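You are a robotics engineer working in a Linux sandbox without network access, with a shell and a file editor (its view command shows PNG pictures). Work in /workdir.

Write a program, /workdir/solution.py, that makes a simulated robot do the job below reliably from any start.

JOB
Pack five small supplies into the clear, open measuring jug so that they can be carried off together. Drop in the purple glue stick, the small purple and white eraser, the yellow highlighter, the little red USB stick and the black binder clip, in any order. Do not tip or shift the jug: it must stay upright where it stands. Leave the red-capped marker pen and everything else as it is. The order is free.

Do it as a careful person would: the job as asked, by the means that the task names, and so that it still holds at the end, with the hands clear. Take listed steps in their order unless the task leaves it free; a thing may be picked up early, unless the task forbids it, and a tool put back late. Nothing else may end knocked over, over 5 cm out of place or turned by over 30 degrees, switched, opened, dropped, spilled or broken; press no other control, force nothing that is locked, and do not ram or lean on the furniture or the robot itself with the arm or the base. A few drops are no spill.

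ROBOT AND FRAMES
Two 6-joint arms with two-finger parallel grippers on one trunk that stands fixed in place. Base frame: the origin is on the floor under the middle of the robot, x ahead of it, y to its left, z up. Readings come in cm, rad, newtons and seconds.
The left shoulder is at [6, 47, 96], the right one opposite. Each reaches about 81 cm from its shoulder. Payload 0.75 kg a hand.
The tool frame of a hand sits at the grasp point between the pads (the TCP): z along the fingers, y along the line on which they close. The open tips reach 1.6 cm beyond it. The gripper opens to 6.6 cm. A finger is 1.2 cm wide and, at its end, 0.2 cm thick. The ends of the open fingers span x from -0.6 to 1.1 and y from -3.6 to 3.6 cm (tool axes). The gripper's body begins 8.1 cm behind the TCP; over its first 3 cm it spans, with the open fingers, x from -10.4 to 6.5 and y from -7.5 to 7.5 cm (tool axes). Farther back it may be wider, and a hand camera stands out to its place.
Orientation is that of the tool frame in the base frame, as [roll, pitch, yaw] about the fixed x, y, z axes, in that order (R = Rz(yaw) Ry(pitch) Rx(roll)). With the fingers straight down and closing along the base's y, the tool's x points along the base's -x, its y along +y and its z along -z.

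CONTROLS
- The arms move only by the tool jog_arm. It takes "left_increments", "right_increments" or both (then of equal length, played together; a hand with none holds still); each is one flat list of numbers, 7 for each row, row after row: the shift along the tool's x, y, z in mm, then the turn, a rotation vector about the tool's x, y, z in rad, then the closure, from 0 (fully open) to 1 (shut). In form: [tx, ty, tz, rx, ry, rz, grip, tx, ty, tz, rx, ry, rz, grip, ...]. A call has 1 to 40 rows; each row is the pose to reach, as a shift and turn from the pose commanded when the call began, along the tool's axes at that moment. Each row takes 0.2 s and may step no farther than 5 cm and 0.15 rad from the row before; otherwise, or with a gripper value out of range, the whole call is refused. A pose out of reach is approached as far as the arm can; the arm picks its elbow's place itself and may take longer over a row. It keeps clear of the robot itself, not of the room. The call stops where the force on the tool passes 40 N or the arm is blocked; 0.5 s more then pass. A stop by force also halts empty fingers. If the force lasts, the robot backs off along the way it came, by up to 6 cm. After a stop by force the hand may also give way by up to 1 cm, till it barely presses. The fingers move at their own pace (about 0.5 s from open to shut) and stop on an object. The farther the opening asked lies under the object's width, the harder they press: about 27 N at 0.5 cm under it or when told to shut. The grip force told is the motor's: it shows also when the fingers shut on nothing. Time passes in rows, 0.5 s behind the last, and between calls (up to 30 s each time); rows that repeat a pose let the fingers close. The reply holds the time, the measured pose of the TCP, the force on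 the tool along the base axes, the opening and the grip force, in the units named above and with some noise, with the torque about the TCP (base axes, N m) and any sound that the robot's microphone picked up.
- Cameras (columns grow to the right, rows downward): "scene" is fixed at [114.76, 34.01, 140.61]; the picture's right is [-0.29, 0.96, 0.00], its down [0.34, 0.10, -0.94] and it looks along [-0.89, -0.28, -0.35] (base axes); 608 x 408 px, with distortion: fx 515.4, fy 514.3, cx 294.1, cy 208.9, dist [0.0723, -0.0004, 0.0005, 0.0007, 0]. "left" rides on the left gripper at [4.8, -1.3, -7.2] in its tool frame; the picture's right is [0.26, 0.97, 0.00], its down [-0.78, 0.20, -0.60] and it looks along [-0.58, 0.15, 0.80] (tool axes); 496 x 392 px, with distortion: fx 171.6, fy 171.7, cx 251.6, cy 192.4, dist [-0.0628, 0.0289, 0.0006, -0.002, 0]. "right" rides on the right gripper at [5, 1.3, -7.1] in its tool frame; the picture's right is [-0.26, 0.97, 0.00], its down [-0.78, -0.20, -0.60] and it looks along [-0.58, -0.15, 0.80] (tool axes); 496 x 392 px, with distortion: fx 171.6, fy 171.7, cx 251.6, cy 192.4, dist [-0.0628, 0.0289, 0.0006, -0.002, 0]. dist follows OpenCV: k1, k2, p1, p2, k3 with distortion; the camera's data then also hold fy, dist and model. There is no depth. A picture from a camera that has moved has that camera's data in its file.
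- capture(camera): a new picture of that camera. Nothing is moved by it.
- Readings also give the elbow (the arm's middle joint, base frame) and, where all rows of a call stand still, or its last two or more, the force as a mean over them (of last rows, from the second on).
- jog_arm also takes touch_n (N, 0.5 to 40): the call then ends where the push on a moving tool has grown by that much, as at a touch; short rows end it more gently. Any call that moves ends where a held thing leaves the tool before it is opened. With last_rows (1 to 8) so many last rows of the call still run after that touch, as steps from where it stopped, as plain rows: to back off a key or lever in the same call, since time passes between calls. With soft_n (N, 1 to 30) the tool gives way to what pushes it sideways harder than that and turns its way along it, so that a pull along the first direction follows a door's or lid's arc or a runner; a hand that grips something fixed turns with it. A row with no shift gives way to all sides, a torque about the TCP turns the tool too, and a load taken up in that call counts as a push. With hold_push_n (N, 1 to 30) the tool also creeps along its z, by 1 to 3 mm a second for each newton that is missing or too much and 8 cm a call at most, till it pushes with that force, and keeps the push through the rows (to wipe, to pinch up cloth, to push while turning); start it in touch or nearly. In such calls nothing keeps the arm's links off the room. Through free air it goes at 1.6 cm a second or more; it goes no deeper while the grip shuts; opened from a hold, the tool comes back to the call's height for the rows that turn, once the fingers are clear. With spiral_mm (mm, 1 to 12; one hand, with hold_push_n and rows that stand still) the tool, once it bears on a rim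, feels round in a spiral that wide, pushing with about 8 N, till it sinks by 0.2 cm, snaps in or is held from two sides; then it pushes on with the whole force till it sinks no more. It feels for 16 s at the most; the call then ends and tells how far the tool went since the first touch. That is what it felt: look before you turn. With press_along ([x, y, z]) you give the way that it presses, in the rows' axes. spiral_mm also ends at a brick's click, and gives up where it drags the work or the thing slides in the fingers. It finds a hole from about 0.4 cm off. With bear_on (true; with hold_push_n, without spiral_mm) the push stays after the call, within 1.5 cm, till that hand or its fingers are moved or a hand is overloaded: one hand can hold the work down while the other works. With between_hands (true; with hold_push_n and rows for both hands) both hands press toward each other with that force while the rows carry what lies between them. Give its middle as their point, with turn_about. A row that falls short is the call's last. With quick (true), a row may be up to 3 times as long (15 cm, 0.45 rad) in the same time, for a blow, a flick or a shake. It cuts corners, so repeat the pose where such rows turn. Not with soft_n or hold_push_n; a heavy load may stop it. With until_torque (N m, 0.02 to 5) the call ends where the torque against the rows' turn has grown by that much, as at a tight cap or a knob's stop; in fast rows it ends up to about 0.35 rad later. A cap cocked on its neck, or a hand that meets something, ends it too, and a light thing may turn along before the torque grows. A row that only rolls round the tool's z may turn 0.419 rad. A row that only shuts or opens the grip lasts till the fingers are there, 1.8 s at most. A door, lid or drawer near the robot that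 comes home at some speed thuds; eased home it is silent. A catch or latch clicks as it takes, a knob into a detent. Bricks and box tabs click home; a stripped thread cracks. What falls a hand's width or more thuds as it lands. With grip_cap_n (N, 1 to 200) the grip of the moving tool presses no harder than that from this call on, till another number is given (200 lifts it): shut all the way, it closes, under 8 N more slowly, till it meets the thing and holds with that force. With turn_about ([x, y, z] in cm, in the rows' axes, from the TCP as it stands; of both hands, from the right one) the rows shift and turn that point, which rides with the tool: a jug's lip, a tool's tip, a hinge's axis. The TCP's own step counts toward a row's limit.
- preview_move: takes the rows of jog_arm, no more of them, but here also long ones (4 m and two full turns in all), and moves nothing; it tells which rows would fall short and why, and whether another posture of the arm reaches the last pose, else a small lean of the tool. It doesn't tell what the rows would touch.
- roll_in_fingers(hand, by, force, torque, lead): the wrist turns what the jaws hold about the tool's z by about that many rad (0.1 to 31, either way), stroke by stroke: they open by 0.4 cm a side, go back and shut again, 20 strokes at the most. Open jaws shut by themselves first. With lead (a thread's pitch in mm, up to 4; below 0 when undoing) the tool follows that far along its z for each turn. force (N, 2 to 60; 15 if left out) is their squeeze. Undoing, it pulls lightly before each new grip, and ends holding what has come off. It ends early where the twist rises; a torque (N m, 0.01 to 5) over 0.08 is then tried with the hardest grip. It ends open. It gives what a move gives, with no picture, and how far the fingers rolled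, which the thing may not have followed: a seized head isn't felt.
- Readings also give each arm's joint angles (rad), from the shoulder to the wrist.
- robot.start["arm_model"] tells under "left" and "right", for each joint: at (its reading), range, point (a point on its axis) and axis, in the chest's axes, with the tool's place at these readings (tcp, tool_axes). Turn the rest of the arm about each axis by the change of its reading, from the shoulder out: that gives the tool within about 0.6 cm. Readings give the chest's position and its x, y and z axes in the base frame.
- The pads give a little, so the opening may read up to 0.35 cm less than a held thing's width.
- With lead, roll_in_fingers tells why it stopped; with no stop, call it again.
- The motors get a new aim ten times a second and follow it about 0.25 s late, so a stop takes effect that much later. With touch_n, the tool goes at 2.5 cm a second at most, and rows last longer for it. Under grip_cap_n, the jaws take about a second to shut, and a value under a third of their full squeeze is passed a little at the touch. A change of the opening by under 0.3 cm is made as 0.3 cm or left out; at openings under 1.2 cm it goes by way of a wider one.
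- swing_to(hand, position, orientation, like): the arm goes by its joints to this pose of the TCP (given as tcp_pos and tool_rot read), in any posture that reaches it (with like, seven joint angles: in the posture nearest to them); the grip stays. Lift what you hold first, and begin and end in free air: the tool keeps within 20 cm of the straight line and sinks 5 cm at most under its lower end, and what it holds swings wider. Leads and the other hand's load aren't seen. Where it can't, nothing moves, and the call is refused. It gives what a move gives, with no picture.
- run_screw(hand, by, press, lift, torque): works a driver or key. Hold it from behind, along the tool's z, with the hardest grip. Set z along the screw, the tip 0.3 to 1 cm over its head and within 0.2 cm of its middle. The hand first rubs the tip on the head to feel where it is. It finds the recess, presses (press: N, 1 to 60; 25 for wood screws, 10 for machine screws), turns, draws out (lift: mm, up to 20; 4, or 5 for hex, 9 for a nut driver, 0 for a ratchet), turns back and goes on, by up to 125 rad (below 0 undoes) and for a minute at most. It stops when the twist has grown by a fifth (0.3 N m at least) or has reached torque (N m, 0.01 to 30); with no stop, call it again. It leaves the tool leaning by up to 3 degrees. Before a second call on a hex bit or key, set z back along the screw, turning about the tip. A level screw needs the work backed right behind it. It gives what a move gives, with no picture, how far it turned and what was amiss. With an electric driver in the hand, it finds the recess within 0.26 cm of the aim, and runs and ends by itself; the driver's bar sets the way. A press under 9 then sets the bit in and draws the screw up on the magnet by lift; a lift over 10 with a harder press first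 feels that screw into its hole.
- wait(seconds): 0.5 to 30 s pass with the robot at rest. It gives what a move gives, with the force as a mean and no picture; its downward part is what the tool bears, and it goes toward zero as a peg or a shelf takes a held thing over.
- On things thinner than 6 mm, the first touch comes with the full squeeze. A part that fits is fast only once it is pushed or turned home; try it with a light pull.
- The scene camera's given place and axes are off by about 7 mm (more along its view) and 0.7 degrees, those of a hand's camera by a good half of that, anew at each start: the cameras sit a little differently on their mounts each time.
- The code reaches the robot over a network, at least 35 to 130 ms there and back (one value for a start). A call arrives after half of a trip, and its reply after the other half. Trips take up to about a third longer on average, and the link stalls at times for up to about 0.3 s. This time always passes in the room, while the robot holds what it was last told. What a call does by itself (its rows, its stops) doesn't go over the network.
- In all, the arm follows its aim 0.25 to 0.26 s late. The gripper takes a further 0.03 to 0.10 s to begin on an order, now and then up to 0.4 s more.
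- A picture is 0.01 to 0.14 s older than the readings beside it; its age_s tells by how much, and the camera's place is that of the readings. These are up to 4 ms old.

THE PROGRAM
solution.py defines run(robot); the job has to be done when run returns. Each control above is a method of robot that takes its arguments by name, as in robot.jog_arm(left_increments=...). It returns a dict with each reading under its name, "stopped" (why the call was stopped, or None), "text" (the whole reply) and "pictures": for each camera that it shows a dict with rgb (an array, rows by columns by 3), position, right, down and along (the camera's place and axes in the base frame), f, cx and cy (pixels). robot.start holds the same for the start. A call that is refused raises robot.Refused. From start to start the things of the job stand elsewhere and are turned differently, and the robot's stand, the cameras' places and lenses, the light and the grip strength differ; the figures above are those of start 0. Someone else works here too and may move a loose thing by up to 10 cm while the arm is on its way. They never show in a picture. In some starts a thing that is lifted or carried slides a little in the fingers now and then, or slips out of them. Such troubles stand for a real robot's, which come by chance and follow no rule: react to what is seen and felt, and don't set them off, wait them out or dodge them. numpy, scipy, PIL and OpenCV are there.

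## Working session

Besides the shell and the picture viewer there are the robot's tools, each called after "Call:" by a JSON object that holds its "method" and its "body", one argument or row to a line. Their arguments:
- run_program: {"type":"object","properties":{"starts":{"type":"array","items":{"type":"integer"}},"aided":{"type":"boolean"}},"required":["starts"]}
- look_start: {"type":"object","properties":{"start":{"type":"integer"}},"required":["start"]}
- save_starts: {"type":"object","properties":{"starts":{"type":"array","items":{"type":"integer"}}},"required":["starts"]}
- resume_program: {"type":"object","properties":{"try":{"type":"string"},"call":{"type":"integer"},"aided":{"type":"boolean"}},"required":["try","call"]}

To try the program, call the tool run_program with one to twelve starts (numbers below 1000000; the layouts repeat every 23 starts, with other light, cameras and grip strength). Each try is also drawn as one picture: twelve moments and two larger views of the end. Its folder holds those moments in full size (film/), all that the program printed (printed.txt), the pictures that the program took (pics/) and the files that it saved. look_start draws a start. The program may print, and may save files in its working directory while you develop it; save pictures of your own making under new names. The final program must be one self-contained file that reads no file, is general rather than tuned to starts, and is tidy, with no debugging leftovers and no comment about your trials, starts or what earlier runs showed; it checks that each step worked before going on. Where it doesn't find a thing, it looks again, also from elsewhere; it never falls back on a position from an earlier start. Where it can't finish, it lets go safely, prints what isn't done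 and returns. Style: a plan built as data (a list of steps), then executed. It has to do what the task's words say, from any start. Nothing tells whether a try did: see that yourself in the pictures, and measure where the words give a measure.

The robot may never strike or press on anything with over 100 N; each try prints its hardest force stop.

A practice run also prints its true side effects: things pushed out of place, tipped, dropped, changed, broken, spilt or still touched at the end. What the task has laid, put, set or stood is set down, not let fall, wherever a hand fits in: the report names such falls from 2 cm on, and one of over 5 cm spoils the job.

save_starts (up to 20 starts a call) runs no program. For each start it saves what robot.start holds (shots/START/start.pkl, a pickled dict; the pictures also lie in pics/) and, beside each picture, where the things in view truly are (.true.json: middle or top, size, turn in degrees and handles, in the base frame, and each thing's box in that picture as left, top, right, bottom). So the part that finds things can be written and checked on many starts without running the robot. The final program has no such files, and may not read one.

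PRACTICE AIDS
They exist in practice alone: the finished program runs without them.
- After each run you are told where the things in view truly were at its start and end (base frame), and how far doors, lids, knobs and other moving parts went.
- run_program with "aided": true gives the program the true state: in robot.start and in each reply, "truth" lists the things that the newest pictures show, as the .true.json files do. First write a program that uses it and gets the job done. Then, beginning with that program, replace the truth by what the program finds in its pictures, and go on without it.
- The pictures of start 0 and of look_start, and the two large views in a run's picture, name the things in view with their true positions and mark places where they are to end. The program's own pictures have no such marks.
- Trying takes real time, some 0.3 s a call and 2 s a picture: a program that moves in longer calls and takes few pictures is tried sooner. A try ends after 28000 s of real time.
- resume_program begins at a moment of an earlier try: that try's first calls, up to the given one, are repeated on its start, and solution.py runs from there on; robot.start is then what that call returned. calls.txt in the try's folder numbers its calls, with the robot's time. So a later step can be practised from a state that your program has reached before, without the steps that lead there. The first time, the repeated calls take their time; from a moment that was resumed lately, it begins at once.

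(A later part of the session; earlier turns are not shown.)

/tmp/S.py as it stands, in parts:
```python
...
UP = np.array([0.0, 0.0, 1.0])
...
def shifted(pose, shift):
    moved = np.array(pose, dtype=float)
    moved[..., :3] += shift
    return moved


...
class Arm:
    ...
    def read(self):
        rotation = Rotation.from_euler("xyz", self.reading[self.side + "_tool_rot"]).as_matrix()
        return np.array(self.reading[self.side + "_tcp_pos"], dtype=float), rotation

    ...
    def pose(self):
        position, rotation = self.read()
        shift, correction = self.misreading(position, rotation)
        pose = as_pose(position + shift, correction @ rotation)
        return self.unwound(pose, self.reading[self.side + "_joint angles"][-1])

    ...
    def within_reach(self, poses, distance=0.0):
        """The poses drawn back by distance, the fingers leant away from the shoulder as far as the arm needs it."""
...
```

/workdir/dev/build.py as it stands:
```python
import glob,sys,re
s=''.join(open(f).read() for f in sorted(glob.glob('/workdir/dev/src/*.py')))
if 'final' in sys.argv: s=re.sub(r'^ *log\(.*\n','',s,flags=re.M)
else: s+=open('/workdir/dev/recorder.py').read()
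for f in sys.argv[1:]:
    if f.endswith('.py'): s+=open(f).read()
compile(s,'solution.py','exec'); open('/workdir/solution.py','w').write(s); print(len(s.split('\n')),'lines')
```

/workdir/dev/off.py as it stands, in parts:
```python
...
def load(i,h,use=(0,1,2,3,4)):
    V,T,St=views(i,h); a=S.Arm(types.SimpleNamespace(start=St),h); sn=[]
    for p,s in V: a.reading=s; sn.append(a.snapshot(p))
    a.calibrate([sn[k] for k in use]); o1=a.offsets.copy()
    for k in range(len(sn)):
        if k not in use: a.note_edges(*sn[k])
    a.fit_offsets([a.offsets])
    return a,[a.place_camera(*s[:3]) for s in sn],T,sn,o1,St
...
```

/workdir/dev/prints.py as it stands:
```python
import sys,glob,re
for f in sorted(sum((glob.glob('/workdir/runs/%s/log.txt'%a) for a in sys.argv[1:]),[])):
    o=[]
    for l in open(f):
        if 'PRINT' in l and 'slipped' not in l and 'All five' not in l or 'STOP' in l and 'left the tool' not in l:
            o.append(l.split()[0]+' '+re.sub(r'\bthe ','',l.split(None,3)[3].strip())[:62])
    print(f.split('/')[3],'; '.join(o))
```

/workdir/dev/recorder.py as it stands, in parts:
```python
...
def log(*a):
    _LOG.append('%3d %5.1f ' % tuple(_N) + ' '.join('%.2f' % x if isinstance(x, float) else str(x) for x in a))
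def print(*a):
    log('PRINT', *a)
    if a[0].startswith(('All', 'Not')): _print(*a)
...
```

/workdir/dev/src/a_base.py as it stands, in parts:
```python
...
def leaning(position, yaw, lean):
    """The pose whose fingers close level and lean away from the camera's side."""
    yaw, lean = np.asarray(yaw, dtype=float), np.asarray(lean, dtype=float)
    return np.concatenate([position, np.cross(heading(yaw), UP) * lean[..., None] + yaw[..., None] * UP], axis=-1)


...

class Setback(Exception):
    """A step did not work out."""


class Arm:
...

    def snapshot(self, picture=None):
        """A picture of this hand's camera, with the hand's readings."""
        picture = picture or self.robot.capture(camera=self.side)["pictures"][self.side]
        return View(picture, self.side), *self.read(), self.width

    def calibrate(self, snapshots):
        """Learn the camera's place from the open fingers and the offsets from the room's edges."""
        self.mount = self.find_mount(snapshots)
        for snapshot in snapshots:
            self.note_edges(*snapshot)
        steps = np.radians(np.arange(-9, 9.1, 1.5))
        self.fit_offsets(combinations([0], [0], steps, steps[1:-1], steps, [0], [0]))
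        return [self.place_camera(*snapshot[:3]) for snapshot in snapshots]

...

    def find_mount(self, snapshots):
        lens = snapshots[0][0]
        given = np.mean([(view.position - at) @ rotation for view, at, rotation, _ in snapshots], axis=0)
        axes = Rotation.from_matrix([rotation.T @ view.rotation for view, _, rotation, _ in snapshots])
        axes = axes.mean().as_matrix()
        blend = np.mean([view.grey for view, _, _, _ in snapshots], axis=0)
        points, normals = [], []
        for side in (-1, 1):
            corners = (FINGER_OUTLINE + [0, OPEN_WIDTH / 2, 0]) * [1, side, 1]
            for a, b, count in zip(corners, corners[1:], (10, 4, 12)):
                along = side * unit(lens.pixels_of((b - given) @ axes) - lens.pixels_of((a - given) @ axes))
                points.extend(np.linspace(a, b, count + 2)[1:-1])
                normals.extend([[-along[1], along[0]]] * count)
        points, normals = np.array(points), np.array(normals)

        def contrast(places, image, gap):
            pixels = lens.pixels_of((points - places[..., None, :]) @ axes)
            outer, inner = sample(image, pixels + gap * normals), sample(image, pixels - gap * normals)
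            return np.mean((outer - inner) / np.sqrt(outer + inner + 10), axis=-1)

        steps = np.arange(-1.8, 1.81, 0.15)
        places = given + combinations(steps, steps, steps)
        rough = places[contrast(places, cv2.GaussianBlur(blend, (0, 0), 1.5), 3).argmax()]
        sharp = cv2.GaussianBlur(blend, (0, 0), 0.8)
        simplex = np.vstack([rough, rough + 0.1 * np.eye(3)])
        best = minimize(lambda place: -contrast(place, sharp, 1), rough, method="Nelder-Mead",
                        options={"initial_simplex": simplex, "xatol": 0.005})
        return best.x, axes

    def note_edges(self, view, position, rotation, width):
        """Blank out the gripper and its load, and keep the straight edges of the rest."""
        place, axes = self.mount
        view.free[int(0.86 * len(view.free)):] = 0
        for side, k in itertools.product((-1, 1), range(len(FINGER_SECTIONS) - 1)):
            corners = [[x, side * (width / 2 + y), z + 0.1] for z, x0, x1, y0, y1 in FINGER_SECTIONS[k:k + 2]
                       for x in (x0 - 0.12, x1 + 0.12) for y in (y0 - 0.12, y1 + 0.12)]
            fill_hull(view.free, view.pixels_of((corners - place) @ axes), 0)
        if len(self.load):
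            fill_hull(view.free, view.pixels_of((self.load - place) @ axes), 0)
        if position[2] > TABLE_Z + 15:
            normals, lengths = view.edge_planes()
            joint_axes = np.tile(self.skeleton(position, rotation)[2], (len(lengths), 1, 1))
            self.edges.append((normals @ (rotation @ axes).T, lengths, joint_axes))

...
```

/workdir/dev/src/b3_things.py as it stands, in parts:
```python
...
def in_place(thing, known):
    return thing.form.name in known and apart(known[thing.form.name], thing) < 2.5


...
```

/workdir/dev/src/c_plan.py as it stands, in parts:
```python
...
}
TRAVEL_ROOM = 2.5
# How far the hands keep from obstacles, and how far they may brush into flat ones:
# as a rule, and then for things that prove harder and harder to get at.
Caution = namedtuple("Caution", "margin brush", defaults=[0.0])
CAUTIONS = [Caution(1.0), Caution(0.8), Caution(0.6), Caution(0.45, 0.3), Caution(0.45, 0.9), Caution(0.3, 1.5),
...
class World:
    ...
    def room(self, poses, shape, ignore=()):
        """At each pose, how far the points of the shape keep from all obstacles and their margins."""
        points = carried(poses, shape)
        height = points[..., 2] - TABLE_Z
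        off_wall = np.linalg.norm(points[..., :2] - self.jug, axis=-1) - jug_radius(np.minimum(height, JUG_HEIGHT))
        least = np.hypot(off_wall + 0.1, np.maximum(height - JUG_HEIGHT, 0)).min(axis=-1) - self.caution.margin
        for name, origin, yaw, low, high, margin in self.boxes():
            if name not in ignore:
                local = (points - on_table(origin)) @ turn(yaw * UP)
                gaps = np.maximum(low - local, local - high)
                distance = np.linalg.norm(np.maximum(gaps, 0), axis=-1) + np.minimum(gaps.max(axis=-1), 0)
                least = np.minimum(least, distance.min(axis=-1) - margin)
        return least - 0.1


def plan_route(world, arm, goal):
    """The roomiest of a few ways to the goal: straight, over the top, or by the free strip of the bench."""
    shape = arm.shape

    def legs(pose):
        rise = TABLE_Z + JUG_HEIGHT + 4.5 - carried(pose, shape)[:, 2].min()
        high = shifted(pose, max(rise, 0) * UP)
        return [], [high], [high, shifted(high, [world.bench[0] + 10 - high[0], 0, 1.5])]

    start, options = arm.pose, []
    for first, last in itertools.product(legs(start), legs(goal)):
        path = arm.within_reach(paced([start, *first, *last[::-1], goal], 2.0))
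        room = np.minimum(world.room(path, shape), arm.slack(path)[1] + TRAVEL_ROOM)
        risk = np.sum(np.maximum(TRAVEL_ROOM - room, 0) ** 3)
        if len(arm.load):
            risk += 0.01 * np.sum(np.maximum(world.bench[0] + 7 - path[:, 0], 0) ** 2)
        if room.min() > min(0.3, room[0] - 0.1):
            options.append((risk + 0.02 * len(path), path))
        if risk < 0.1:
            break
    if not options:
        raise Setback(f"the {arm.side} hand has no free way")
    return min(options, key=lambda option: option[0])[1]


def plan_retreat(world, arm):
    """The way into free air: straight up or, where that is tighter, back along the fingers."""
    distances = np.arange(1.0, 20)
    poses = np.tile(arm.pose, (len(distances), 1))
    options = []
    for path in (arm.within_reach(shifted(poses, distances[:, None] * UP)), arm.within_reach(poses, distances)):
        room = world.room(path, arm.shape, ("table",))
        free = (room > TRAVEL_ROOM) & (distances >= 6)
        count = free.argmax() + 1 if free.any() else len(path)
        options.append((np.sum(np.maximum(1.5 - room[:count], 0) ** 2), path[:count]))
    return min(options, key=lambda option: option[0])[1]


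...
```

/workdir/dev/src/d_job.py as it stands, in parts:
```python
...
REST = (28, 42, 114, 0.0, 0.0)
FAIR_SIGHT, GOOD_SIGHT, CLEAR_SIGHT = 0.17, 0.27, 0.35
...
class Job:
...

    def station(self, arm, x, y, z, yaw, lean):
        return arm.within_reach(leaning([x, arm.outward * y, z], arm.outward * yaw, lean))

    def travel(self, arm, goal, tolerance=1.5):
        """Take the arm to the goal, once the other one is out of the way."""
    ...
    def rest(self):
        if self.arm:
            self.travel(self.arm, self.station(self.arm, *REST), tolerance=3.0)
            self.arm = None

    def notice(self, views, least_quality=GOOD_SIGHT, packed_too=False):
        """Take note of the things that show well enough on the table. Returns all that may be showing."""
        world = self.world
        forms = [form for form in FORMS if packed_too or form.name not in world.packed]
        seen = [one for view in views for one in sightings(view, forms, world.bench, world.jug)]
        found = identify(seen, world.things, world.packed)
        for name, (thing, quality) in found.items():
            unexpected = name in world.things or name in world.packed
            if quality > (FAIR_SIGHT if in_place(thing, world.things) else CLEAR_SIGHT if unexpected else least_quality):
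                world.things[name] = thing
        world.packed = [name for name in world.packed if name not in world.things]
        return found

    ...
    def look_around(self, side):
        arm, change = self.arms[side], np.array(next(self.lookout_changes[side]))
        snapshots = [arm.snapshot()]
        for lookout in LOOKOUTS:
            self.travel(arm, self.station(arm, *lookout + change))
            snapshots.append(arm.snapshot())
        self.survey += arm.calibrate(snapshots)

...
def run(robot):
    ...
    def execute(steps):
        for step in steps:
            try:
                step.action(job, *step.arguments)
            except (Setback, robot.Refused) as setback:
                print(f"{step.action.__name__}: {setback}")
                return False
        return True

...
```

```bash
cd /workdir/dev && cat ed.py && python - <<'EOF'
import re
p='src/c_plan.py'; s=open(p).read()
def sub(a,b):
    global s
    assert s.count(a)==1,(a,s.count(a)); s=s.replace(a,b)
sub('''TRAVEL_ROOM = 2.5
''','''TRAVEL_ROOM = 2.5
# How far from the table's edge a load is kept, so that it would not fall to the floor.
EDGE_ROOM = 7.0
''')
sub('''        return least - 0.1

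''','''        return least - 0.1

    def edge_lack(self, poses):
        return np.maximum(self.bench[0] + EDGE_ROOM - poses[..., 0], 0)

    def edge_risk(self, path, load):
        return 0.01 * np.sum(self.edge_lack(path) ** 2) if len(load) else 0.0

''')
sub('''        risk = np.sum(np.maximum(TRAVEL_ROOM - room, 0) ** 3)
        if len(arm.load):
            risk += 0.01 * np.sum(np.maximum(world.bench[0] + 7 - path[:, 0], 0) ** 2)
''','''        risk = np.sum(np.maximum(TRAVEL_ROOM - room, 0) ** 3) + world.edge_risk(path, arm.load)
''')
sub('''    """The way into free air: straight up or, where that is tighter, back along the fingers."""
    distances = np.arange(1.0, 20)
    poses = np.tile(arm.pose, (len(distances), 1))
    options = []
    for path in (arm.within_reach(shifted(poses, distances[:, None] * UP)), arm.within_reach(poses, distances)):
        room = world.room(path, arm.shape, ("table",))
        free = (room > TRAVEL_ROOM) & (distances >= 6)
        count = free.argmax() + 1 if free.any() else len(path)
        options.append((np.sum(np.maximum(1.5 - room[:count], 0) ** 2), path[:count]))
''','''    """The safest way into free air: straight up, up and away from the table's edge, or back along the fingers."""
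    distances = np.arange(1.0, 20)
    poses = np.tile(arm.pose, (len(distances), 1))
    upward = shifted(poses, distances[:, None] * UP)
    inward = shifted(upward, np.outer(np.minimum(distances - 1, world.edge_lack(arm.pose)), [1, 0, 0]))
    options = []
    for path in (arm.within_reach(upward), arm.within_reach(inward), arm.within_reach(poses, distances)):
        room = world.room(path, arm.shape, ("table",))
        free = (room > TRAVEL_ROOM) & (distances >= 6)
        count = free.argmax() + 1 if free.any() else len(path)
        risk = np.sum(np.maximum(1.5 - room[:count], 0) ** 2) + world.edge_risk(path[:6], arm.load)
        options.append((risk, path[:count]))
''')
open(p,'w').write(s)
EOF
python build.py; grep -n "bench\[0\] + 6" src/*.py; sed -n 1,40p mc.py
```

```text
def sub(p,*pairs):
    p='/workdir/dev/'+p; s=open(p).read()
    for a,b in zip(pairs[::2],pairs[1::2]):
        assert s.count(a)==1,(s.count(a),a)
        s=s.replace(a,b)
    open(p,'w').write(s)
def between(p,a,b,new):
    p='/workdir/dev/'+p; s=open(p).read(); i=s.index(a); j=s.index(b,i) if b else len(s)
    open(p,'w').write(s[:i]+new+s[j:])
1466 lines
src/c_plan.py:210:    return sorted(found, key=lambda pose: max(world.bench[0] + 6 - pose[0], 0) if len(arm.load) else 0)
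# Monte Carlo of planning: jittered layouts, optionally with one thing moved
import sys,pickle,glob,types,time,numpy as np
from off import S
np.set_printoptions(precision=1,suppress=True,linewidth=200)
F={'glue stick':0,'eraser':2,'highlighter':4,'usb stick':5,'marker pen':7,'binder clip':8}
def layouts():
    try: return pickle.load(open('/tmp/lay.pkl','rb'))
    except: pass
    out=[]
    for i in range(12):
        L=pickle.load(open(glob.glob('/workdir/runs/00[89]_start%d/log.pkl'%i)[0],'rb')); T={}
        for n,k,o in L[:30]:
            for t in o.get('truth',[]): T.setdefault(t['name'],t)
        out.append((T,{k:v for k,v in L[0][2].items() if k!='pictures'}))
    pickle.dump(out,open('/tmp/lay.pkl','wb')); return out
def place(form,c,yaw): return S.Thing(form,np.array(c[:2])-(0 if form.shape=='upright' else form.tail/2)*S.heading(np.float64(yaw))[:2],yaw)
def clearance(w,th):
    P=S.from_thing(th,S.box_edges(*S.whole_box(th.form),0.5)); h=P[:,2]-85
    c=(np.linalg.norm(P[:,:2]-w.jug,axis=1)-S.jug_radius(h)).min(); who='jug'
    for name,o,yaw,lo,hi,m in w.boxes():
        if name in('table',th.form.name): continue
        l=(P-S.on_table(o))@S.turn(yaw*S.UP); d=np.linalg.norm(np.maximum(np.maximum(lo-l,l-hi),0),axis=1).min()
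        if d<c: c,who=d,name
    return (c,who) if P[:,0].min()>w.bench[0]+0.3 else (-1,'edge')
def case(seed,moved):
    rng=np.random.default_rng(seed); T,St=LAY[seed%12]; w=S.World(); m=np.array(T['marker pen']['centre'][:2]); w.bench=m+[-14,31]
    J=T['measuring jug']; a=rng.uniform(-np.pi,np.pi); w.jug=np.array(J['centre'][:2])-1.4*S.heading(np.float64(a))[:2]; w.handles=a+np.radians([-6,0,6])
    w.things['marker pen']=place(S.FORMS[7],m,np.pi); cs={}
    for n,k in F.items():
        if k==7: continue
        for _ in range(500):
            c=T[n]['centre'][:2]+rng.uniform(-4,4,2); th=place(S.FORMS[k],c,rng.uniform(-np.pi,np.pi))
            if clearance(w,th)[0]>1.4 and np.linalg.norm(c-J['centre'][:2])>12 and c[0]-w.bench[0]<25.3: break
        w.things[th.form.name]=th; cs[th.form.name]=c
    name=S.SUPPLIES[(seed//12)%5]; th=w.things[name]
    if moved==2: name='glue stick'; th=w.things[name]._replace(form=S.FORMS[1])
    while moved:
        th=place(th.form,cs[name]+rng.uniform(5,10+8*(moved==2))*S.heading(np.float64(rng.uniform(0,7)))[:2],w.things[name].yaw+rng.uniform(-.4,.4))
        if clearance(w,th)[0]>0.2: break
    w.things[name]=th
```

```bash
cd /workdir/dev && python - <<'EOF'
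from ed import *
sub('src/c_plan.py','''    return sorted(found, key=lambda pose: max(world.bench[0] + 6 - pose[0], 0) if len(arm.load) else 0)''','''    return sorted(found, key=lambda pose: world.edge_risk(pose, arm.load))''')
EOF
python build.py
```

```text
1466 lines
```

Call:
{"method": "run_program", "body": {
  "starts": [78,79,80,92,93,94,95,96,97,98,99,100],
  "aided": true
}}

```text
start 78: the program ran to its end; ended at 266 s after 172 calls; force stops 0; side effects: none; picture: runs/016_start78/film.png
truly, at the start (base frame, cm): glue stick middle [34.5, 12.1, 89.8], turned -138.0 degrees; measuring jug middle [41.7, -1.1, 92.2], turned -168.0 degrees; eraser middle [42.8, 21.5, 85.6], turned -95.0 degrees; highlighter middle [48.8, -16.7, 85.8], turned 69.0 degrees; usb stick middle [32.3, -20.4, 85.4], turned -126.0 degrees; binder clip middle [51.5, -28.7, 85.8], turned 32.0 degrees; marker pen middle [44.0, 27.0, 85.9], turned 0.0 degrees
truly, at the end (base frame, cm): glue stick middle [41.8, -0.8, 91.7], turned -178.0 degrees; measuring jug middle [41.7, -1.1, 92.2], turned -168.0 degrees; highlighter middle [43.1, -0.5, 90.0], turned -124.0 degrees; marker pen middle [44.0, 27.0, 85.9], turned 0.0 degrees
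truly, parts that move: pen case lid turns from 0 (shut) to 100 (open) degrees: -0 at the start, -0 to -0 on the way, -0 at the end; pen case lid turns from 0 (shut) to 100 (open) degrees: -0 at the start, -0 to -0 on the way, -0 at the end; pen case lid turns from 0 (shut) to 100 (open) degrees: -0 at the start, -0 to -0 on the way, -0 at the end; pen button slides from 0 (shut) to 5 (open) mm: -0 at the start, -0 to -0 on the way, -0 at the end; main switch turns from 0 (shut) to 90 (open) degrees: 90 at the start, 90 to 90 on the way, 90 at the end
All five supplies are in the jug.
setbacks 0 cpu 19

start 79: the program ran to its end; ended at 317 s after 201 calls; force stops 0; side effects: none; picture: runs/016_start79/film.png
truly, at the start (base frame, cm): glue stick middle [54.2, 17.4, 89.8], turned 115.0 degrees; measuring jug middle [36.7, -9.4, 92.2], turned -3.0 degrees; eraser middle [34.4, 9.2, 85.6], turned -19.0 degrees; highlighter middle [49.8, -33.1, 85.8], turned 52.0 degrees; usb stick middle [51.1, -22.5, 85.4], turned 72.0 degrees; binder clip middle [34.7, -40.2, 85.8], turned -169.0 degrees; marker pen middle [44.0, 22.0, 85.9], turned 0.0 degrees
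truly, at the end (base frame, cm): glue stick middle [35.0, -8.9, 88.7], turned 142.0 degrees; measuring jug middle [36.6, -9.4, 92.2], turned -3.0 degrees; highlighter middle [36.4, -10.2, 90.3], turned -136.0 degrees; usb stick middle [33.7, -9.4, 90.0], turned -81.0 degrees; binder clip middle [33.4, -11.9, 90.1], turned 76.0 degrees; marker pen middle [44.0, 22.0, 85.9], turned 0.0 degrees
truly, parts that move: pen case lid turns from 0 (shut) to 100 (open) degrees: -0 at the start, -0 to -0 on the way, -0 at the end; pen case lid turns from 0 (shut) to 100 (open) degrees: -0 at the start, -0 to -0 on the way, -0 at the end; pen case lid turns from 0 (shut) to 100 (open) degrees: -0 at the start, -0 to -0 on the way, -0 at the end; pen button slides from 0 (shut) to 5 (open) mm: -0 at the start, -0 to -0 on the way, -0 at the end; main switch turns from 0 (shut) to 90 (open) degrees: 90 at the start, 90 to 90 on the way, 90 at the end
All five supplies are in the jug.
setbacks 2 cpu 23

start 80: the program ran to its end; ended at 314 s after 202 calls; force stops 0; side effects: none; picture: runs/016_start80/film.png
truly, at the start (base frame, cm): glue stick middle [59.0, 19.9, 89.8], turned 39.0 degrees; measuring jug middle [51.6, -3.6, 92.2], turned -178.0 degrees; eraser middle [45.5, 7.4, 85.6], turned 173.0 degrees; highlighter middle [57.0, -17.4, 85.8], turned 114.0 degrees; usb stick middle [39.8, -14.7, 85.4], turned 118.0 degrees; binder clip middle [49.7, -34.9, 85.8], turned -141.0 degrees; marker pen middle [49.0, 22.0, 85.9], turned 0.0 degrees
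truly, at the end (base frame, cm): glue stick middle [51.9, -4.2, 91.6], turned -18.0 degrees; measuring jug middle [51.6, -3.6, 92.2], turned -178.0 degrees; eraser middle [56.0, -5.5, 88.5], turned 24.0 degrees; usb stick middle [54.5, -5.2, 91.3], turned 112.0 degrees; marker pen middle [49.0, 22.0, 85.9], turned 0.0 degrees
truly, parts that move: pen case lid turns from 0 (shut) to 100 (open) degrees: -0 at the start, -0 to -0 on the way, -0 at the end; pen case lid turns from 0 (shut) to 100 (open) degrees: -0 at the start, -0 to -0 on the way, -0 at the end; pen case lid turns from 0 (shut) to 100 (open) degrees: -0 at the start, -0 to -0 on the way, -0 at the end; pen button slides from 0 (shut) to 5 (open) mm: -0 at the start, -0 to -0 on the way, -0 at the end; emergency stop slides from 0 (shut) to 8 (open) mm: 0 at the start, 0 to 0 on the way, 0 at the end; main switch turns from 0 (shut) to 90 (open) degrees: 90 at the start, 90 to 90 on the way, 90 at the end; top drawer unit drawer slides from 0 (shut) to 455 (open) mm: 0 at the start, 0 to 0 on the way, 0 at the end
All five supplies are in the jug.
setbacks 0 cpu 20

start 92: the program ran to its end; ended at 241 s after 171 calls; force stops 0; side effects: none; picture: runs/016_start92/film.png
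truly, at the start (base frame, cm): glue stick middle [52.4, 4.6, 89.8], turned -78.0 degrees; measuring jug middle [37.0, 2.2, 92.2], turned 82.0 degrees; eraser middle [35.3, 15.9, 85.6], turned -24.0 degrees; highlighter middle [49.6, -26.7, 85.8], turned 139.0 degrees; usb stick middle [33.3, -14.5, 85.4], turned -41.0 degrees; binder clip middle [39.0, -35.0, 85.8], turned 177.0 degrees; marker pen middle [44.0, 27.0, 85.9], turned 0.0 degrees
truly, at the end (base frame, cm): glue stick middle [36.1, -1.1, 89.7], turned -58.0 degrees; measuring jug middle [37.0, 2.2, 92.2], turned 82.0 degrees; highlighter middle [38.1, 0.7, 90.2], turned 76.0 degrees; marker pen middle [44.0, 27.0, 85.9], turned 0.0 degrees
truly, parts that move: pen case lid turns from 0 (shut) to 100 (open) degrees: -0 at the start, -0 to -0 on the way, -0 at the end; pen case lid turns from 0 (shut) to 100 (open) degrees: -0 at the start, -0 to -0 on the way, -0 at the end; pen case lid turns from 0 (shut) to 100 (open) degrees: -0 at the start, -0 to -0 on the way, -0 at the end; pen button slides from 0 (shut) to 5 (open) mm: -0 at the start, -0 to -0 on the way, -0 at the end; main switch turns from 0 (shut) to 90 (open) degrees: 90 at the start, 90 to 90 on the way, 90 at the end
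All five supplies are in the jug.
setbacks 0 cpu 16

start 93: the program ran to its end; ended at 275 s after 191 calls; force stops 0; side effects: none; picture: runs/016_start93/film.png
truly, at the start (base frame, cm): glue stick middle [54.0, 20.9, 89.8], turned -160.0 degrees; measuring jug middle [41.0, -0.2, 92.2], turned -73.0 degrees; eraser middle [34.3, 24.5, 85.6], turned -83.0 degrees; highlighter middle [47.8, -30.7, 85.8], turned -61.0 degrees; usb stick middle [33.3, -24.2, 85.4], turned 129.0 degrees; binder clip middle [39.3, -22.6, 85.8], turned 177.0 degrees; marker pen middle [44.0, 27.0, 85.9], turned 0.0 degrees
truly, at the end (base frame, cm): glue stick middle [41.6, 0.8, 89.0], turned -174.0 degrees; measuring jug middle [41.0, -0.2, 92.2], turned -72.0 degrees; eraser middle [39.0, -1.0, 89.4], turned -34.0 degrees; highlighter middle [40.0, 1.8, 90.1], turned -123.0 degrees; usb stick middle [39.6, -0.6, 91.1], turned 37.0 degrees; marker pen middle [44.0, 27.0, 85.9], turned 0.0 degrees
truly, parts that move: pen case lid turns from 0 (shut) to 100 (open) degrees: -0 at the start, -0 to -0 on the way, -0 at the end; pen case lid turns from 0 (shut) to 100 (open) degrees: -0 at the start, -0 to -0 on the way, -0 at the end; pen case lid turns from 0 (shut) to 100 (open) degrees: -0 at the start, -0 to -0 on the way, -0 at the end; pen button slides from 0 (shut) to 5 (open) mm: -0 at the start, -0 to -0 on the way, -0 at the end; main switch turns from 0 (shut) to 90 (open) degrees: 90 at the start, 90 to 90 on the way, 90 at the end
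All five supplies are in the jug.
setbacks 1 cpu 19

start 94: the program ran to its end; ended at 258 s after 179 calls; force stops 0; side effects: none; picture: runs/016_start94/film.png
truly, at the start (base frame, cm): glue stick middle [53.9, 25.2, 89.8], turned 132.0 degrees; measuring jug middle [39.2, 3.9, 92.2], turned 176.0 degrees; eraser middle [35.8, 18.0, 85.6], turned -47.0 degrees; highlighter middle [50.6, -22.3, 85.8], turned 54.0 degrees; usb stick middle [39.6, -17.3, 85.4], turned 29.0 degrees; binder clip middle [33.7, -24.3, 85.8], turned 75.0 degrees; marker pen middle [44.0, 32.0, 85.9], turned 0.0 degrees
truly, at the end (base frame, cm): glue stick middle [41.3, 2.6, 91.5], turned 125.0 degrees; measuring jug middle [39.2, 3.9, 92.2], turned 176.0 degrees; highlighter middle [40.8, 4.0, 89.9], turned -117.0 degrees; binder clip middle [38.1, 7.5, 88.9], turned -139.0 degrees; marker pen middle [44.0, 32.0, 85.9], turned 0.0 degrees
truly, parts that move: pen case lid turns from 0 (shut) to 100 (open) degrees: -0 at the start, -0 to -0 on the way, -0 at the end; pen case lid turns from 0 (shut) to 100 (open) degrees: -0 at the start, -0 to -0 on the way, -0 at the end; pen case lid turns from 0 (shut) to 100 (open) degrees: -0 at the start, -0 to -0 on the way, -0 at the end; pen button slides from 0 (shut) to 5 (open) mm: -0 at the start, -0 to -0 on the way, -0 at the end; top drawer unit drawer slides from 0 (shut) to 455 (open) mm: 0 at the start, 0 to 0 on the way, 0 at the end; main switch turns from 0 (shut) to 90 (open) degrees: 90 at the start, 90 to 90 on the way, 90 at the end
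All five supplies are in the jug.
setbacks 0 cpu 18

start 95: the program ran to its end; ended at 255 s after 176 calls; force stops 0; side effects: none; picture: runs/016_start95/film.png
truly, at the start (base frame, cm): glue stick middle [56.1, 9.4, 89.8], turned -129.0 degrees; measuring jug middle [45.3, -5.4, 92.2], turned 3.0 degrees; eraser middle [55.0, 16.3, 85.6], turned 74.0 degrees; highlighter middle [58.7, -16.0, 85.8], turned -86.0 degrees; usb stick middle [40.2, -18.2, 85.4], turned 97.0 degrees; binder clip middle [41.7, -31.5, 85.8], turned 121.0 degrees; marker pen middle [49.0, 22.0, 85.9], turned 0.0 degrees
truly, at the end (base frame, cm): glue stick middle [42.7, -5.5, 91.6], turned -168.0 degrees; measuring jug middle [45.3, -5.4, 92.2], turned 3.0 degrees; highlighter middle [44.1, -5.4, 90.0], turned 50.0 degrees; usb stick middle [45.1, -8.6, 91.7], turned -154.0 degrees; binder clip middle [43.1, -7.2, 92.7], turned 123.0 degrees; marker pen middle [49.0, 22.0, 85.9], turned 0.0 degrees
truly, parts that move: pen case lid turns from 0 (shut) to 100 (open) degrees: -0 at the start, -0 to -0 on the way, -0 at the end; pen button slides from 0 (shut) to 5 (open) mm: -0 at the start, -0 to -0 on the way, -0 at the end; pen case lid turns from 0 (shut) to 100 (open) degrees: -0 at the start, -0 to -0 on the way, -0 at the end; pen case lid turns from 0 (shut) to 100 (open) degrees: -0 at the start, -0 to -0 on the way, -0 at the end; emergency stop slides from 0 (shut) to 8 (open) mm: 0 at the start, 0 to 0 on the way, 0 at the end
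All five supplies are in the jug.
setbacks 0 cpu 17

start 96: the program ran to its end; ended at 322 s after 209 calls; force stops 0; side effects: none; picture: runs/016_start96/film.png
truly, at the start (base frame, cm): glue stick middle [43.7, 17.8, 89.8], turned 83.0 degrees; measuring jug middle [42.1, -1.4, 92.2], turned -4.0 degrees; eraser middle [44.2, 11.9, 85.6], turned 97.0 degrees; highlighter middle [48.8, -27.2, 85.8], turned 95.0 degrees; usb stick middle [38.3, -15.7, 85.4], turned 42.0 degrees; binder clip middle [40.4, -22.8, 85.8], turned -15.0 degrees; marker pen middle [44.0, 27.0, 85.9], turned 0.0 degrees
truly, at the end (base frame, cm): glue stick middle [41.5, -1.6, 89.0], turned 140.0 degrees; measuring jug middle [42.1, -1.4, 92.2], turned -4.0 degrees; eraser middle [40.0, -3.9, 89.5], turned -13.0 degrees; highlighter middle [39.9, -0.6, 90.1], turned -124.0 degrees; usb stick middle [41.0, -4.7, 90.5], turned 0.0 degrees; binder clip middle [37.9, -0.5, 87.9], turned -161.0 degrees; marker pen middle [44.0, 27.0, 85.9], turned 0.0 degrees
truly, parts that move: pen case lid turns from 0 (shut) to 100 (open) degrees: -0 at the start, -0 to -0 on the way, -0 at the end; pen case lid turns from 0 (shut) to 100 (open) degrees: -0 at the start, -0 to -0 on the way, -0 at the end; pen case lid turns from 0 (shut) to 100 (open) degrees: -0 at the start, -0 to -0 on the way, -0 at the end; emergency stop slides from 0 (shut) to 8 (open) mm: 0 at the start, 0 to 0 on the way, 0 at the end; pen button slides from 0 (shut) to 5 (open) mm: -0 at the start, -0 to -0 on the way, -0 at the end; main switch turns from 0 (shut) to 90 (open) degrees: 90 at the start, 90 to 90 on the way, 90 at the end; program dial turns from -50 (shut) to 50 (open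) degrees: 0 at the start, 0 to 0 on the way, 0 at the end; start button slides from 0 (shut) to 5 (open) mm: -0 at the start, -0 to -0 on the way, -0 at the end
All five supplies are in the jug.
setbacks 1 cpu 26

start 97: the program ran to its end; ended at 263 s after 183 calls; force stops 0; side effects: none; picture: runs/016_start97/film.png
truly, at the start (base frame, cm): glue stick middle [55.1, 15.3, 89.8], turned -168.0 degrees; measuring jug middle [41.0, 3.1, 92.2], turned 164.0 degrees; eraser middle [38.9, 16.5, 85.6], turned 135.0 degrees; highlighter middle [48.6, -10.4, 85.8], turned 162.0 degrees; usb stick middle [38.1, -12.7, 85.4], turned 171.0 degrees; binder clip middle [52.3, -23.4, 85.8], turned 85.0 degrees; marker pen middle [44.0, 32.0, 85.9], turned 0.0 degrees
truly, at the end (base frame, cm): glue stick middle [40.5, 1.7, 89.8], turned 177.0 degrees; measuring jug middle [41.0, 3.1, 92.2], turned 164.0 degrees; eraser middle [41.9, 4.4, 88.6], turned 99.0 degrees; highlighter middle [43.2, 2.2, 90.1], turned 42.0 degrees; binder clip middle [41.7, 6.4, 89.2], turned -33.0 degrees; marker pen middle [44.0, 32.0, 85.9], turned 0.0 degrees
truly, parts that move: pen case lid turns from 0 (shut) to 100 (open) degrees: -0 at the start, -0 to -0 on the way, -0 at the end; pen case lid turns from 0 (shut) to 100 (open) degrees: -0 at the start, -0 to -0 on the way, -0 at the end; pen case lid turns from 0 (shut) to 100 (open) degrees: -0 at the start, -0 to -0 on the way, -0 at the end; pen button slides from 0 (shut) to 5 (open) mm: -0 at the start, -0 to -0 on the way, -0 at the end; main switch turns from 0 (shut) to 90 (open) degrees: 90 at the start, 90 to 90 on the way, 90 at the end
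All five supplies are in the jug.
setbacks 1 cpu 19

start 98: the program ran to its end; ended at 273 s after 184 calls; force stops 0; side effects: none; picture: runs/016_start98/film.png
truly, at the start (base frame, cm): glue stick middle [56.3, 25.7, 89.8], turned -166.0 degrees; measuring jug middle [45.5, 6.8, 92.2], turned -126.0 degrees; eraser middle [31.5, 21.8, 85.6], turned 94.0 degrees; highlighter middle [43.3, -12.3, 85.8], turned -120.0 degrees; usb stick middle [34.8, -14.7, 85.4], turned 49.0 degrees; binder clip middle [49.3, -30.3, 85.8], turned -10.0 degrees; marker pen middle [44.0, 27.0, 85.9], turned 0.0 degrees
truly, at the end (base frame, cm): glue stick middle [45.3, 8.3, 91.2], turned 177.0 degrees; measuring jug middle [45.5, 6.8, 92.2], turned -126.0 degrees; highlighter middle [46.7, 8.3, 89.7], turned 55.0 degrees; marker pen middle [44.0, 27.0, 85.9], turned 0.0 degrees
truly, parts that move: pen case lid turns from 0 (shut) to 100 (open) degrees: -0 at the start, -0 to -0 on the way, -0 at the end; pen case lid turns from 0 (shut) to 100 (open) degrees: -0 at the start, -0 to -0 on the way, -0 at the end; pen case lid turns from 0 (shut) to 100 (open) degrees: -0 at the start, -0 to -0 on the way, -0 at the end; main switch turns from 0 (shut) to 90 (open) degrees: 90 at the start, 90 to 90 on the way, 90 at the end; top drawer unit drawer slides from 0 (shut) to 455 (open) mm: 0 at the start, 0 to 0 on the way, 0 at the end; emergency stop slides from 0 (shut) to 8 (open) mm: 0 at the start, 0 to 0 on the way, 0 at the end; pen button slides from 0 (shut) to 5 (open) mm: -0 at the start, -0 to -0 on the way, -0 at the end
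All five supplies are in the jug.
setbacks 0 cpu 16

start 99: the program ran to its end; ended at 290 s after 186 calls; force stops 0; side effects: none; picture: runs/016_start99/film.png
truly, at the start (base frame, cm): glue stick middle [54.5, 3.8, 89.8], turned -113.0 degrees; measuring jug middle [41.0, -7.9, 92.2], turned 2.0 degrees; eraser middle [33.3, 4.5, 85.6], turned -121.0 degrees; highlighter middle [52.4, -37.4, 85.8], turned -59.0 degrees; usb stick middle [46.1, -24.2, 85.4], turned 135.0 degrees; binder clip middle [37.7, -25.6, 85.8], turned -25.0 degrees; marker pen middle [44.0, 22.0, 85.9], turned 0.0 degrees
truly, at the end (base frame, cm): glue stick middle [38.2, -7.9, 91.6], turned -168.0 degrees; measuring jug middle [40.9, -8.0, 92.2], turned 2.0 degrees; highlighter middle [39.8, -8.0, 90.0], turned -130.0 degrees; marker pen middle [44.0, 22.0, 85.9], turned 0.0 degrees
truly, parts that move: pen case lid turns from 0 (shut) to 100 (open) degrees: -0 at the start, -0 to -0 on the way, -0 at the end; pen case lid turns from 0 (shut) to 100 (open) degrees: -0 at the start, -0 to -0 on the way, -0 at the end; pen case lid turns from 0 (shut) to 100 (open) degrees: -0 at the start, -0 to -0 on the way, -0 at the end; pen button slides from 0 (shut) to 5 (open) mm: -0 at the start, -0 to -0 on the way, -0 at the end; main switch turns from 0 (shut) to 90 (open) degrees: 90 at the start, 90 to 90 on the way, 90 at the end
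All five supplies are in the jug.
setbacks 1 cpu 20

start 100: the program ran to its end; ended at 247 s after 170 calls; force stops 0; side effects: none; picture: runs/016_start100/film.png
truly, at the start (base frame, cm): glue stick middle [53.0, 14.2, 89.8], turned 152.0 degrees; measuring jug middle [39.6, 1.6, 92.2], turned -118.0 degrees; eraser middle [33.3, 20.3, 85.6], turned -99.0 degrees; highlighter middle [43.3, -23.7, 85.8], turned -35.0 degrees; usb stick middle [41.3, -13.0, 85.4], turned 179.0 degrees; binder clip middle [40.6, -34.3, 85.8], turned 166.0 degrees; marker pen middle [44.0, 32.0, 85.9], turned 0.0 degrees
truly, at the end (base frame, cm): glue stick middle [40.1, 1.9, 91.3], turned -165.0 degrees; measuring jug middle [39.6, 1.6, 92.2], turned -118.0 degrees; eraser middle [38.7, 4.7, 88.5], turned 172.0 degrees; highlighter middle [40.5, 3.3, 89.7], turned -117.0 degrees; usb stick middle [37.3, 5.1, 88.8], turned -126.0 degrees; binder clip middle [37.2, 2.6, 91.8], turned 165.0 degrees; marker pen middle [44.0, 32.0, 85.9], turned 0.0 degrees
truly, parts that move: pen case lid turns from 0 (shut) to 100 (open) degrees: -0 at the start, -0 to -0 on the way, -0 at the end; pen case lid turns from 0 (shut) to 100 (open) degrees: -0 at the start, -0 to -0 on the way, -0 at the end; pen case lid turns from 0 (shut) to 100 (open) degrees: -0 at the start, -0 to -0 on the way, -0 at the end; pen button slides from 0 (shut) to 5 (open) mm: -0 at the start, -0 to -0 on the way, -0 at the end; main switch turns from 0 (shut) to 90 (open) degrees: 90 at the start, 90 to 90 on the way, 90 at the end
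All five supplies are in the jug.
setbacks 0 cpu 17
```

```bash
cd /workdir/dev && python prints.py '016*'; cat > ends.py <<'EOF'
import sys,glob,pickle,numpy as np
for r in sorted(glob.glob('/workdir/runs/'+sys.argv[1])):
    L=pickle.load(open(glob.glob(r+'/**/log.pkl',recursive=True)[0],'rb')); T={}; fmax=0
    for n,k,o in L:
        if isinstance(o,str): continue
        for t in o.get('truth',[]): T[t['name']]=t
        for s in('left','right'):
            if s+'_ft_force' in o: fmax=max(fmax,np.linalg.norm(o[s+'_ft_force']))
    J=T['measuring jug']; a=np.radians(J['yaw']); ax=np.array(J['centre'][:2])-1.4*np.array([np.cos(a),np.sin(a)])
    print(r.split('/')[-1],' '.join('%s r%.1f z%.1f'%(n[:3],np.linalg.norm(T[n]['centre'][:2]-ax),T[n]['centre'][2]) for n in('highlighter','glue stick','eraser','usb stick','binder clip')),'F%.0f'%fmax)
EOF
python ends.py '016*'
```

```text
016_start100 
016_start78 
016_start79 86 grip: fingers did not get eraser; 118 hover: hand has no room at USB stick
016_start80 
016_start92 
016_start93 84 hover: hand has no room at eraser
016_start94 
016_start95 
016_start96 35 close_in: highlighter does not show well where it was
016_start97 82 close_in: eraser is not where it was
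016_start98 
016_start99 107 hover: USB stick lies otherwise than it did
016_start100 hig r0.5 z89.7 glu r0.9 z91.3 era r2.4 z88.5 usb r3.7 z88.8 bin r3.1 z91.8 F27
016_start78 hig r0.3 z90.0 glu r1.3 z91.7 era r1.4 z86.0 usb r2.7 z85.8 bin r3.3 z89.0 F28
016_start79 hig r1.5 z90.3 glu r0.5 z88.7 era r2.9 z87.8 usb r1.5 z90.0 bin r3.1 z90.1 F28
016_start80 hig r0.3 z89.9 glu r1.3 z91.6 era r3.6 z88.5 usb r2.2 z91.3 bin r1.6 z88.0 F29
016_start92 hig r1.3 z90.2 glu r2.0 z89.7 era r1.7 z86.0 usb r3.4 z87.4 bin r2.2 z87.1 F29
016_start93 hig r0.9 z90.1 glu r1.1 z89.0 era r2.6 z89.4 usb r2.0 z91.1 bin r2.6 z87.9 F26
016_start94 hig r0.3 z89.9 glu r1.4 z91.5 era r2.3 z86.0 usb r1.3 z86.6 bin r4.5 z88.9 F29
016_start95 hig r0.2 z90.0 glu r1.2 z91.6 era r2.2 z88.5 usb r3.3 z91.7 bin r1.9 z92.7 F28
016_start96 hig r1.1 z90.1 glu r0.9 z89.0 era r2.7 z89.5 usb r3.4 z90.5 bin r2.9 z87.9 F28
016_start97 hig r1.0 z90.1 glu r2.1 z89.8 era r1.7 z88.6 usb r3.5 z87.9 bin r3.7 z89.2 F26
016_start98 hig r0.5 z89.7 glu r1.1 z91.2 era r1.7 z86.5 usb r2.8 z85.8 bin r3.5 z88.2 F27
016_start99 hig r0.3 z90.0 glu r1.3 z91.6 era r1.1 z86.0 usb r2.9 z86.3 bin r2.4 z87.6 F25
```

View /workdir/runs/016_start98/film.png

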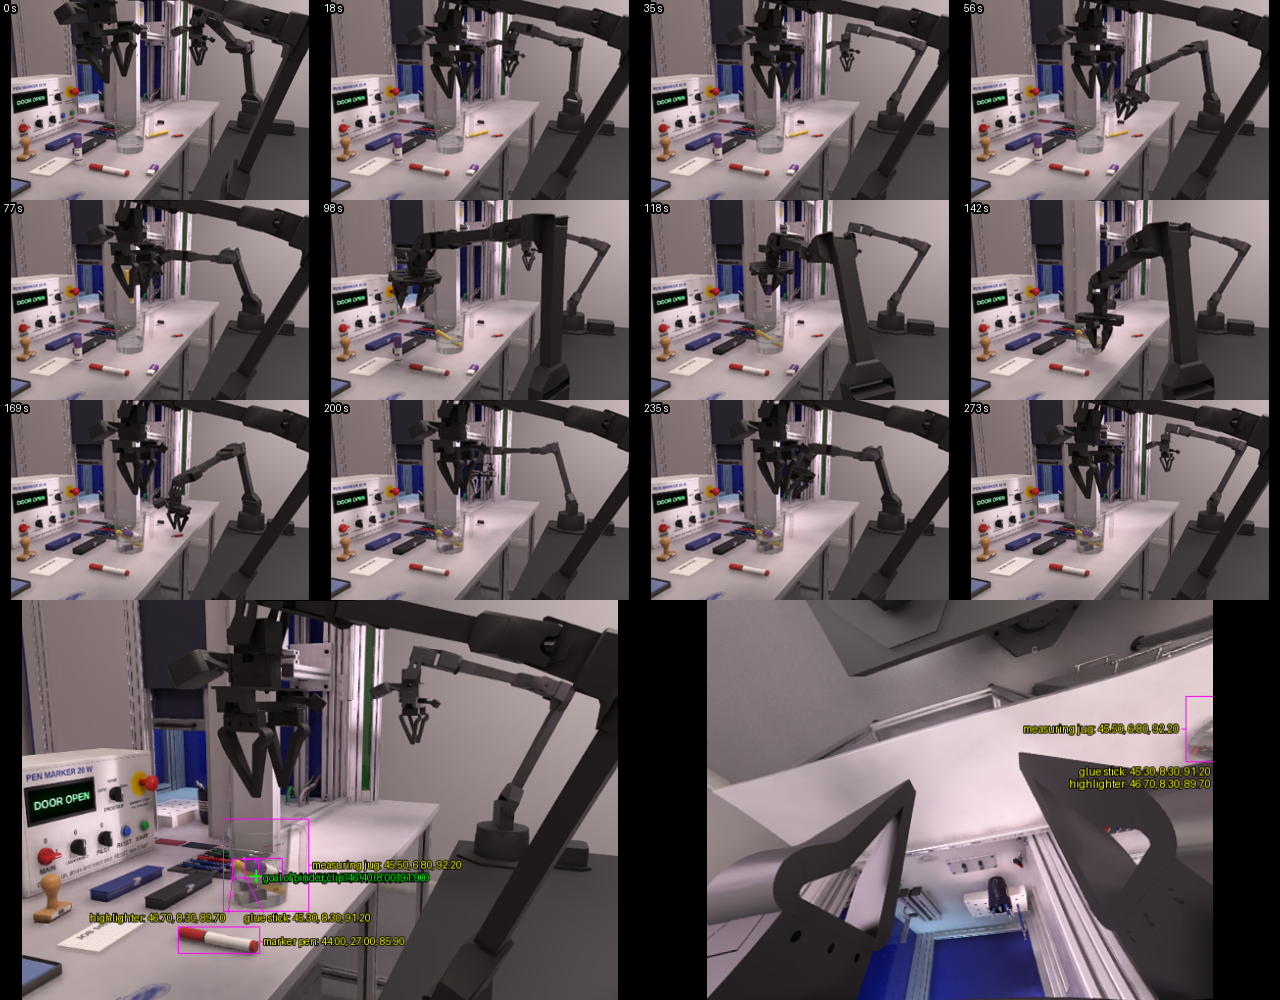

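```bash
cd /workdir/dev && cp -r src /tmp/src_016 && python build.py final && awk 'length>120{print FILENAME": "FNR": "length}' /workdir/solution.py; grep -n "log(\|print(" /workdir/solution.py; python - <<'EOF'
import ast,re,collections
s=open('/workdir/solution.py').read(); t=ast.parse(s)
names=[n.name for n in ast.walk(t) if isinstance(n,(ast.FunctionDef,ast.ClassDef))]
for n in t.body:
    if isinstance(n,ast.Assign):
        for x in ast.walk(n.targets[0]):
            if isinstance(x,ast.Name): names.append(x.id)
    if isinstance(n,(ast.Import,ast.ImportFrom)): names+= [a.asname or a.name for a in n.names]
for n in names:
    if len(re.findall(r'\b'+n+r'\b',s))<2: print('unused',n)
for f in ast.walk(t):
    if isinstance(f,ast.FunctionDef):
        st={x.id for x in ast.walk(f) if isinstance(x,ast.Name) and isinstance(x.ctx,ast.Store)}|{a.arg for a in f.args.args}
        ld={x.id for x in ast.walk(f) if isinstance(x,ast.Name) and isinstance(x.ctx,ast.Load)}
        if st-ld-{'_'}: print(f.name,st-ld-{'_'})
attrs=collections.Counter((x.attr,type(x.ctx).__name__) for x in ast.walk(t) if isinstance(x,ast.Attribute))
print([a for (a,c) in attrs if c=='Store' and (a,'Load') not in attrs])
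EOF
grep -n "options\b" /workdir/solution.py | head; grep -n "snapshot(" *.py | head; python -m pyflakes /workdir/solution.py; python -m pycodestyle --max-line-length=120 /workdir/solution.py
```

```text
1412 lines
/workdir/solution.py: 1121: 121
507:    image = np.log(cv2.GaussianBlur(view.rgb[..., 0].astype(np.float32), (0, 0), 1.0) + 8)
1392:                print(f"{step.action.__name__}: {setback}")
1409:        print("Not done: one hand is not back at its resting place.")
1411:    print("Not done: still to pack: " + ", ".join(missing) if missing else "All five supplies are in the jug.")
find_mount {'self'}
station {'self'}
[]
352:    def jog(self, increments, **options):
354:        self.reading = self.robot.jog_arm(**{self.side + "_increments": rows.ravel().tolist()}, **options)
357:    def follow(self, poses, step=2.5, **options):
364:            if self.jog(np.hstack([10 * (positions - position) @ rotation, turns]), **options):
435:                        options={"initial_simplex": simplex, "xatol": 0.005})
923:    start, options = arm.pose, []
929:            options.append((risk + 0.02 * len(path), path))
932:    if not options:
934:    return min(options, key=lambda option: option[0])[1]
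943:    options = []
kin.py:18:                s=arm.snapshot(o['pictures'][h])
off.py:8:    for p,s in V: a.reading=s; sn.append(a.snapshot(p))
replay.py:14:                s=arm.snapshot(o['pictures'][h]); v=s[0]; v.call=i; v.T=T; v.width=arm.width; v.loaded=arm.reading[h+'_gripper_force']>5; v.tool=s[1:3]; v.shown={t['name'] for t in o.get('truth',[])}
python3.13: No module named pyflakes
python3.13: No module named pycodestyle
```

```bash
cd /workdir/dev && python - <<'EOF'
from ed import *
import re,textwrap
sub('src/a_base.py',
'def jog(self, increments, **options):','def jog(self, increments):',
'rows.ravel().tolist()}, **options)','rows.ravel().tolist()})',
'def follow(self, poses, step=2.5, **options):','def follow(self, poses, step=2.5):',
'turns]), **options):','turns])):',
'''    def snapshot(self, picture=None):''','''    def snapshot(self):''',
'picture = picture or self.robot','picture = self.robot',
'self.mount = self.find_mount(snapshots)','self.mount = find_mount(snapshots)')
p='src/a_base.py'; s=open(p).read()
i=s.index('    def find_mount(self'); j=s.index('    def note_edges')
body=textwrap.dedent(s[i:j]).replace('def find_mount(self, snapshots):\n','def find_mount(snapshots):\n    """The place and axes of a hand\'s camera in the tool frame, by the outline of the open fingers."""\n')
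s=s[:i]+s[j:]
s=s.replace('class Setback(Exception):',body+'\nclass Setback(Exception):')
s=s.replace('''    def jog(self, increments):''','''    def station(self, x, y, z, yaw, lean):
        """A pose that is given for the left hand, mirrored if this is the right one."""
        return self.within_reach(leaning([x, self.outward * y, z], self.outward * yaw, lean))

    def jog(self, increments):''')
open(p,'w').write(s)
sub('src/d_job.py','''    def station(self, arm, x, y, z, yaw, lean):
        return arm.within_reach(leaning([x, arm.outward * y, z], arm.outward * yaw, lean))

''','',
'self.station(self.arm, *REST)','self.arm.station(*REST)',
'self.station(arm, *lookout + change)','arm.station(*(lookout + change))',
'''            unexpected = name in world.things or name in world.packed
            if quality > (FAIR_SIGHT if in_place(thing, world.things) else CLEAR_SIGHT if unexpected else least_quality):
''','''            needed = CLEAR_SIGHT if name in world.things or name in world.packed else least_quality
            if quality > (FAIR_SIGHT if in_place(thing, world.things) else needed):
''',
'except (Setback, robot.Refused) as setback:','except (Setback, robot.Refused, ValueError) as setback:')
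EOF
cat off.py; grep -n "clip" /workdir/runs/016_start94/*/log.txt /workdir/runs/016_start94/log.txt 2>/dev/null | tail -12
```

```text
from lib import *
import glob,types,time
S=types.ModuleType('S'); import sys; sys.modules['S']=S
src=''.join(open(f).read() for f in sorted(glob.glob('/workdir/dev/src/*.py'))); open('/tmp/S.py','w').write(src)
exec(compile(src,'/tmp/S.py','exec'),S.__dict__)
def load(i,h,use=(0,1,2,3,4)):
    V,T,St=views(i,h); a=S.Arm(types.SimpleNamespace(start=St),h); sn=[]
    for p,s in V: a.reading=s; sn.append(a.snapshot(p))
    a.calibrate([sn[k] for k in use]); o1=a.offsets.copy()
    for k in range(len(sn)):
        if k not in use: a.note_edges(*sn[k])
    a.fit_offsets([a.offsets])
    return a,[a.place_camera(*s[:3]) for s in sn],T,sn,o1,St
if __name__=='__main__':
    mounts=pickle.load(open('mounts.pkl','rb')); rots=pickle.load(open('rots.pkl','rb')); D={}
    for i in range(12):
        for h in('left','right'):
            t=time.time(); a,V,T,sn,o1,St=load(i,h)
            e=[np.degrees(Rot.from_matrix(a.misreading(s[1],s[2],7)).as_rotvec()-r['w']) for s,r in zip(sn,rots[i,h])]
            print(i,h,a.mount[0]-mounts[i,h][0]-[.25,0,0],np.degrees(a.offsets),'d %.2f'%np.degrees(abs(a.offsets-o1).max()),np.median(np.abs(e),0),'%.1f'%(time.time()-t))
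            for v,s in zip(V,sn): v.tool=s[1:3]; v.sk=a.skeleton(*s[1:3]); v.off=a.offsets; v.sh=a.shoulder
            D[i,h]=V
        Lg=pickle.load(open(f'/workdir/runs/003_start{i}/log.pkl','rb'))
        D[i,'scene']=[S.scene_view(Lg[-1]['pictures']['scene'])]; D[i,'T']=T
    pickle.dump(D,open('/tmp/views.pkl','wb'))
/workdir/runs/016_start94/log.txt:6:  1   0.0       truth binder clip [ 33.7 -24.3  85.8  75.    0. ]
/workdir/runs/016_start94/log.txt:17: 29  39.4 bench [29.6  62.52] handles [168. 174. 180.] ['eraser', 'glue stick', 'highlighter', 'USB stick', 'marker pen', 'binder clip']
/workdir/runs/016_start94/log.txt:125:130 190.1 binder clip right [ 35.53 -24.38  86.6 ] [  0.    -0.   -15.68] 6.00 (1.0, 0.0)
/workdir/runs/016_start94/log.txt:132:142 206.8       truth binder clip [ 34.4 -24.6  90.4  75.    2. ]
/workdir/runs/016_start94/log.txt:133:143 210.4       truth binder clip [ 42.1  -6.7 107.  147.   25. ]
/workdir/runs/016_start94/log.txt:134:144 210.4       truth binder clip [ 42.2  -6.6 107.1 147.   25. ]
/workdir/runs/016_start94/log.txt:137:145 212.3       truth binder clip [ 40.9   4.  105.9 148.   45. ]
/workdir/runs/016_start94/log.txt:138:146 213.5       truth binder clip [ 41.    4.1 103.8 147.   45. ]
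/workdir/runs/016_start94/log.txt:139:147 215.1       truth binder clip [ 40.9   4.1  99.8 147.   45. ]
/workdir/runs/016_start94/log.txt:143:148 216.5       truth binder clip [  38.1    7.5   88.9 -139.   109. ]
/workdir/runs/016_start94/log.txt:147:151 219.7   in jug binder clip 156
```

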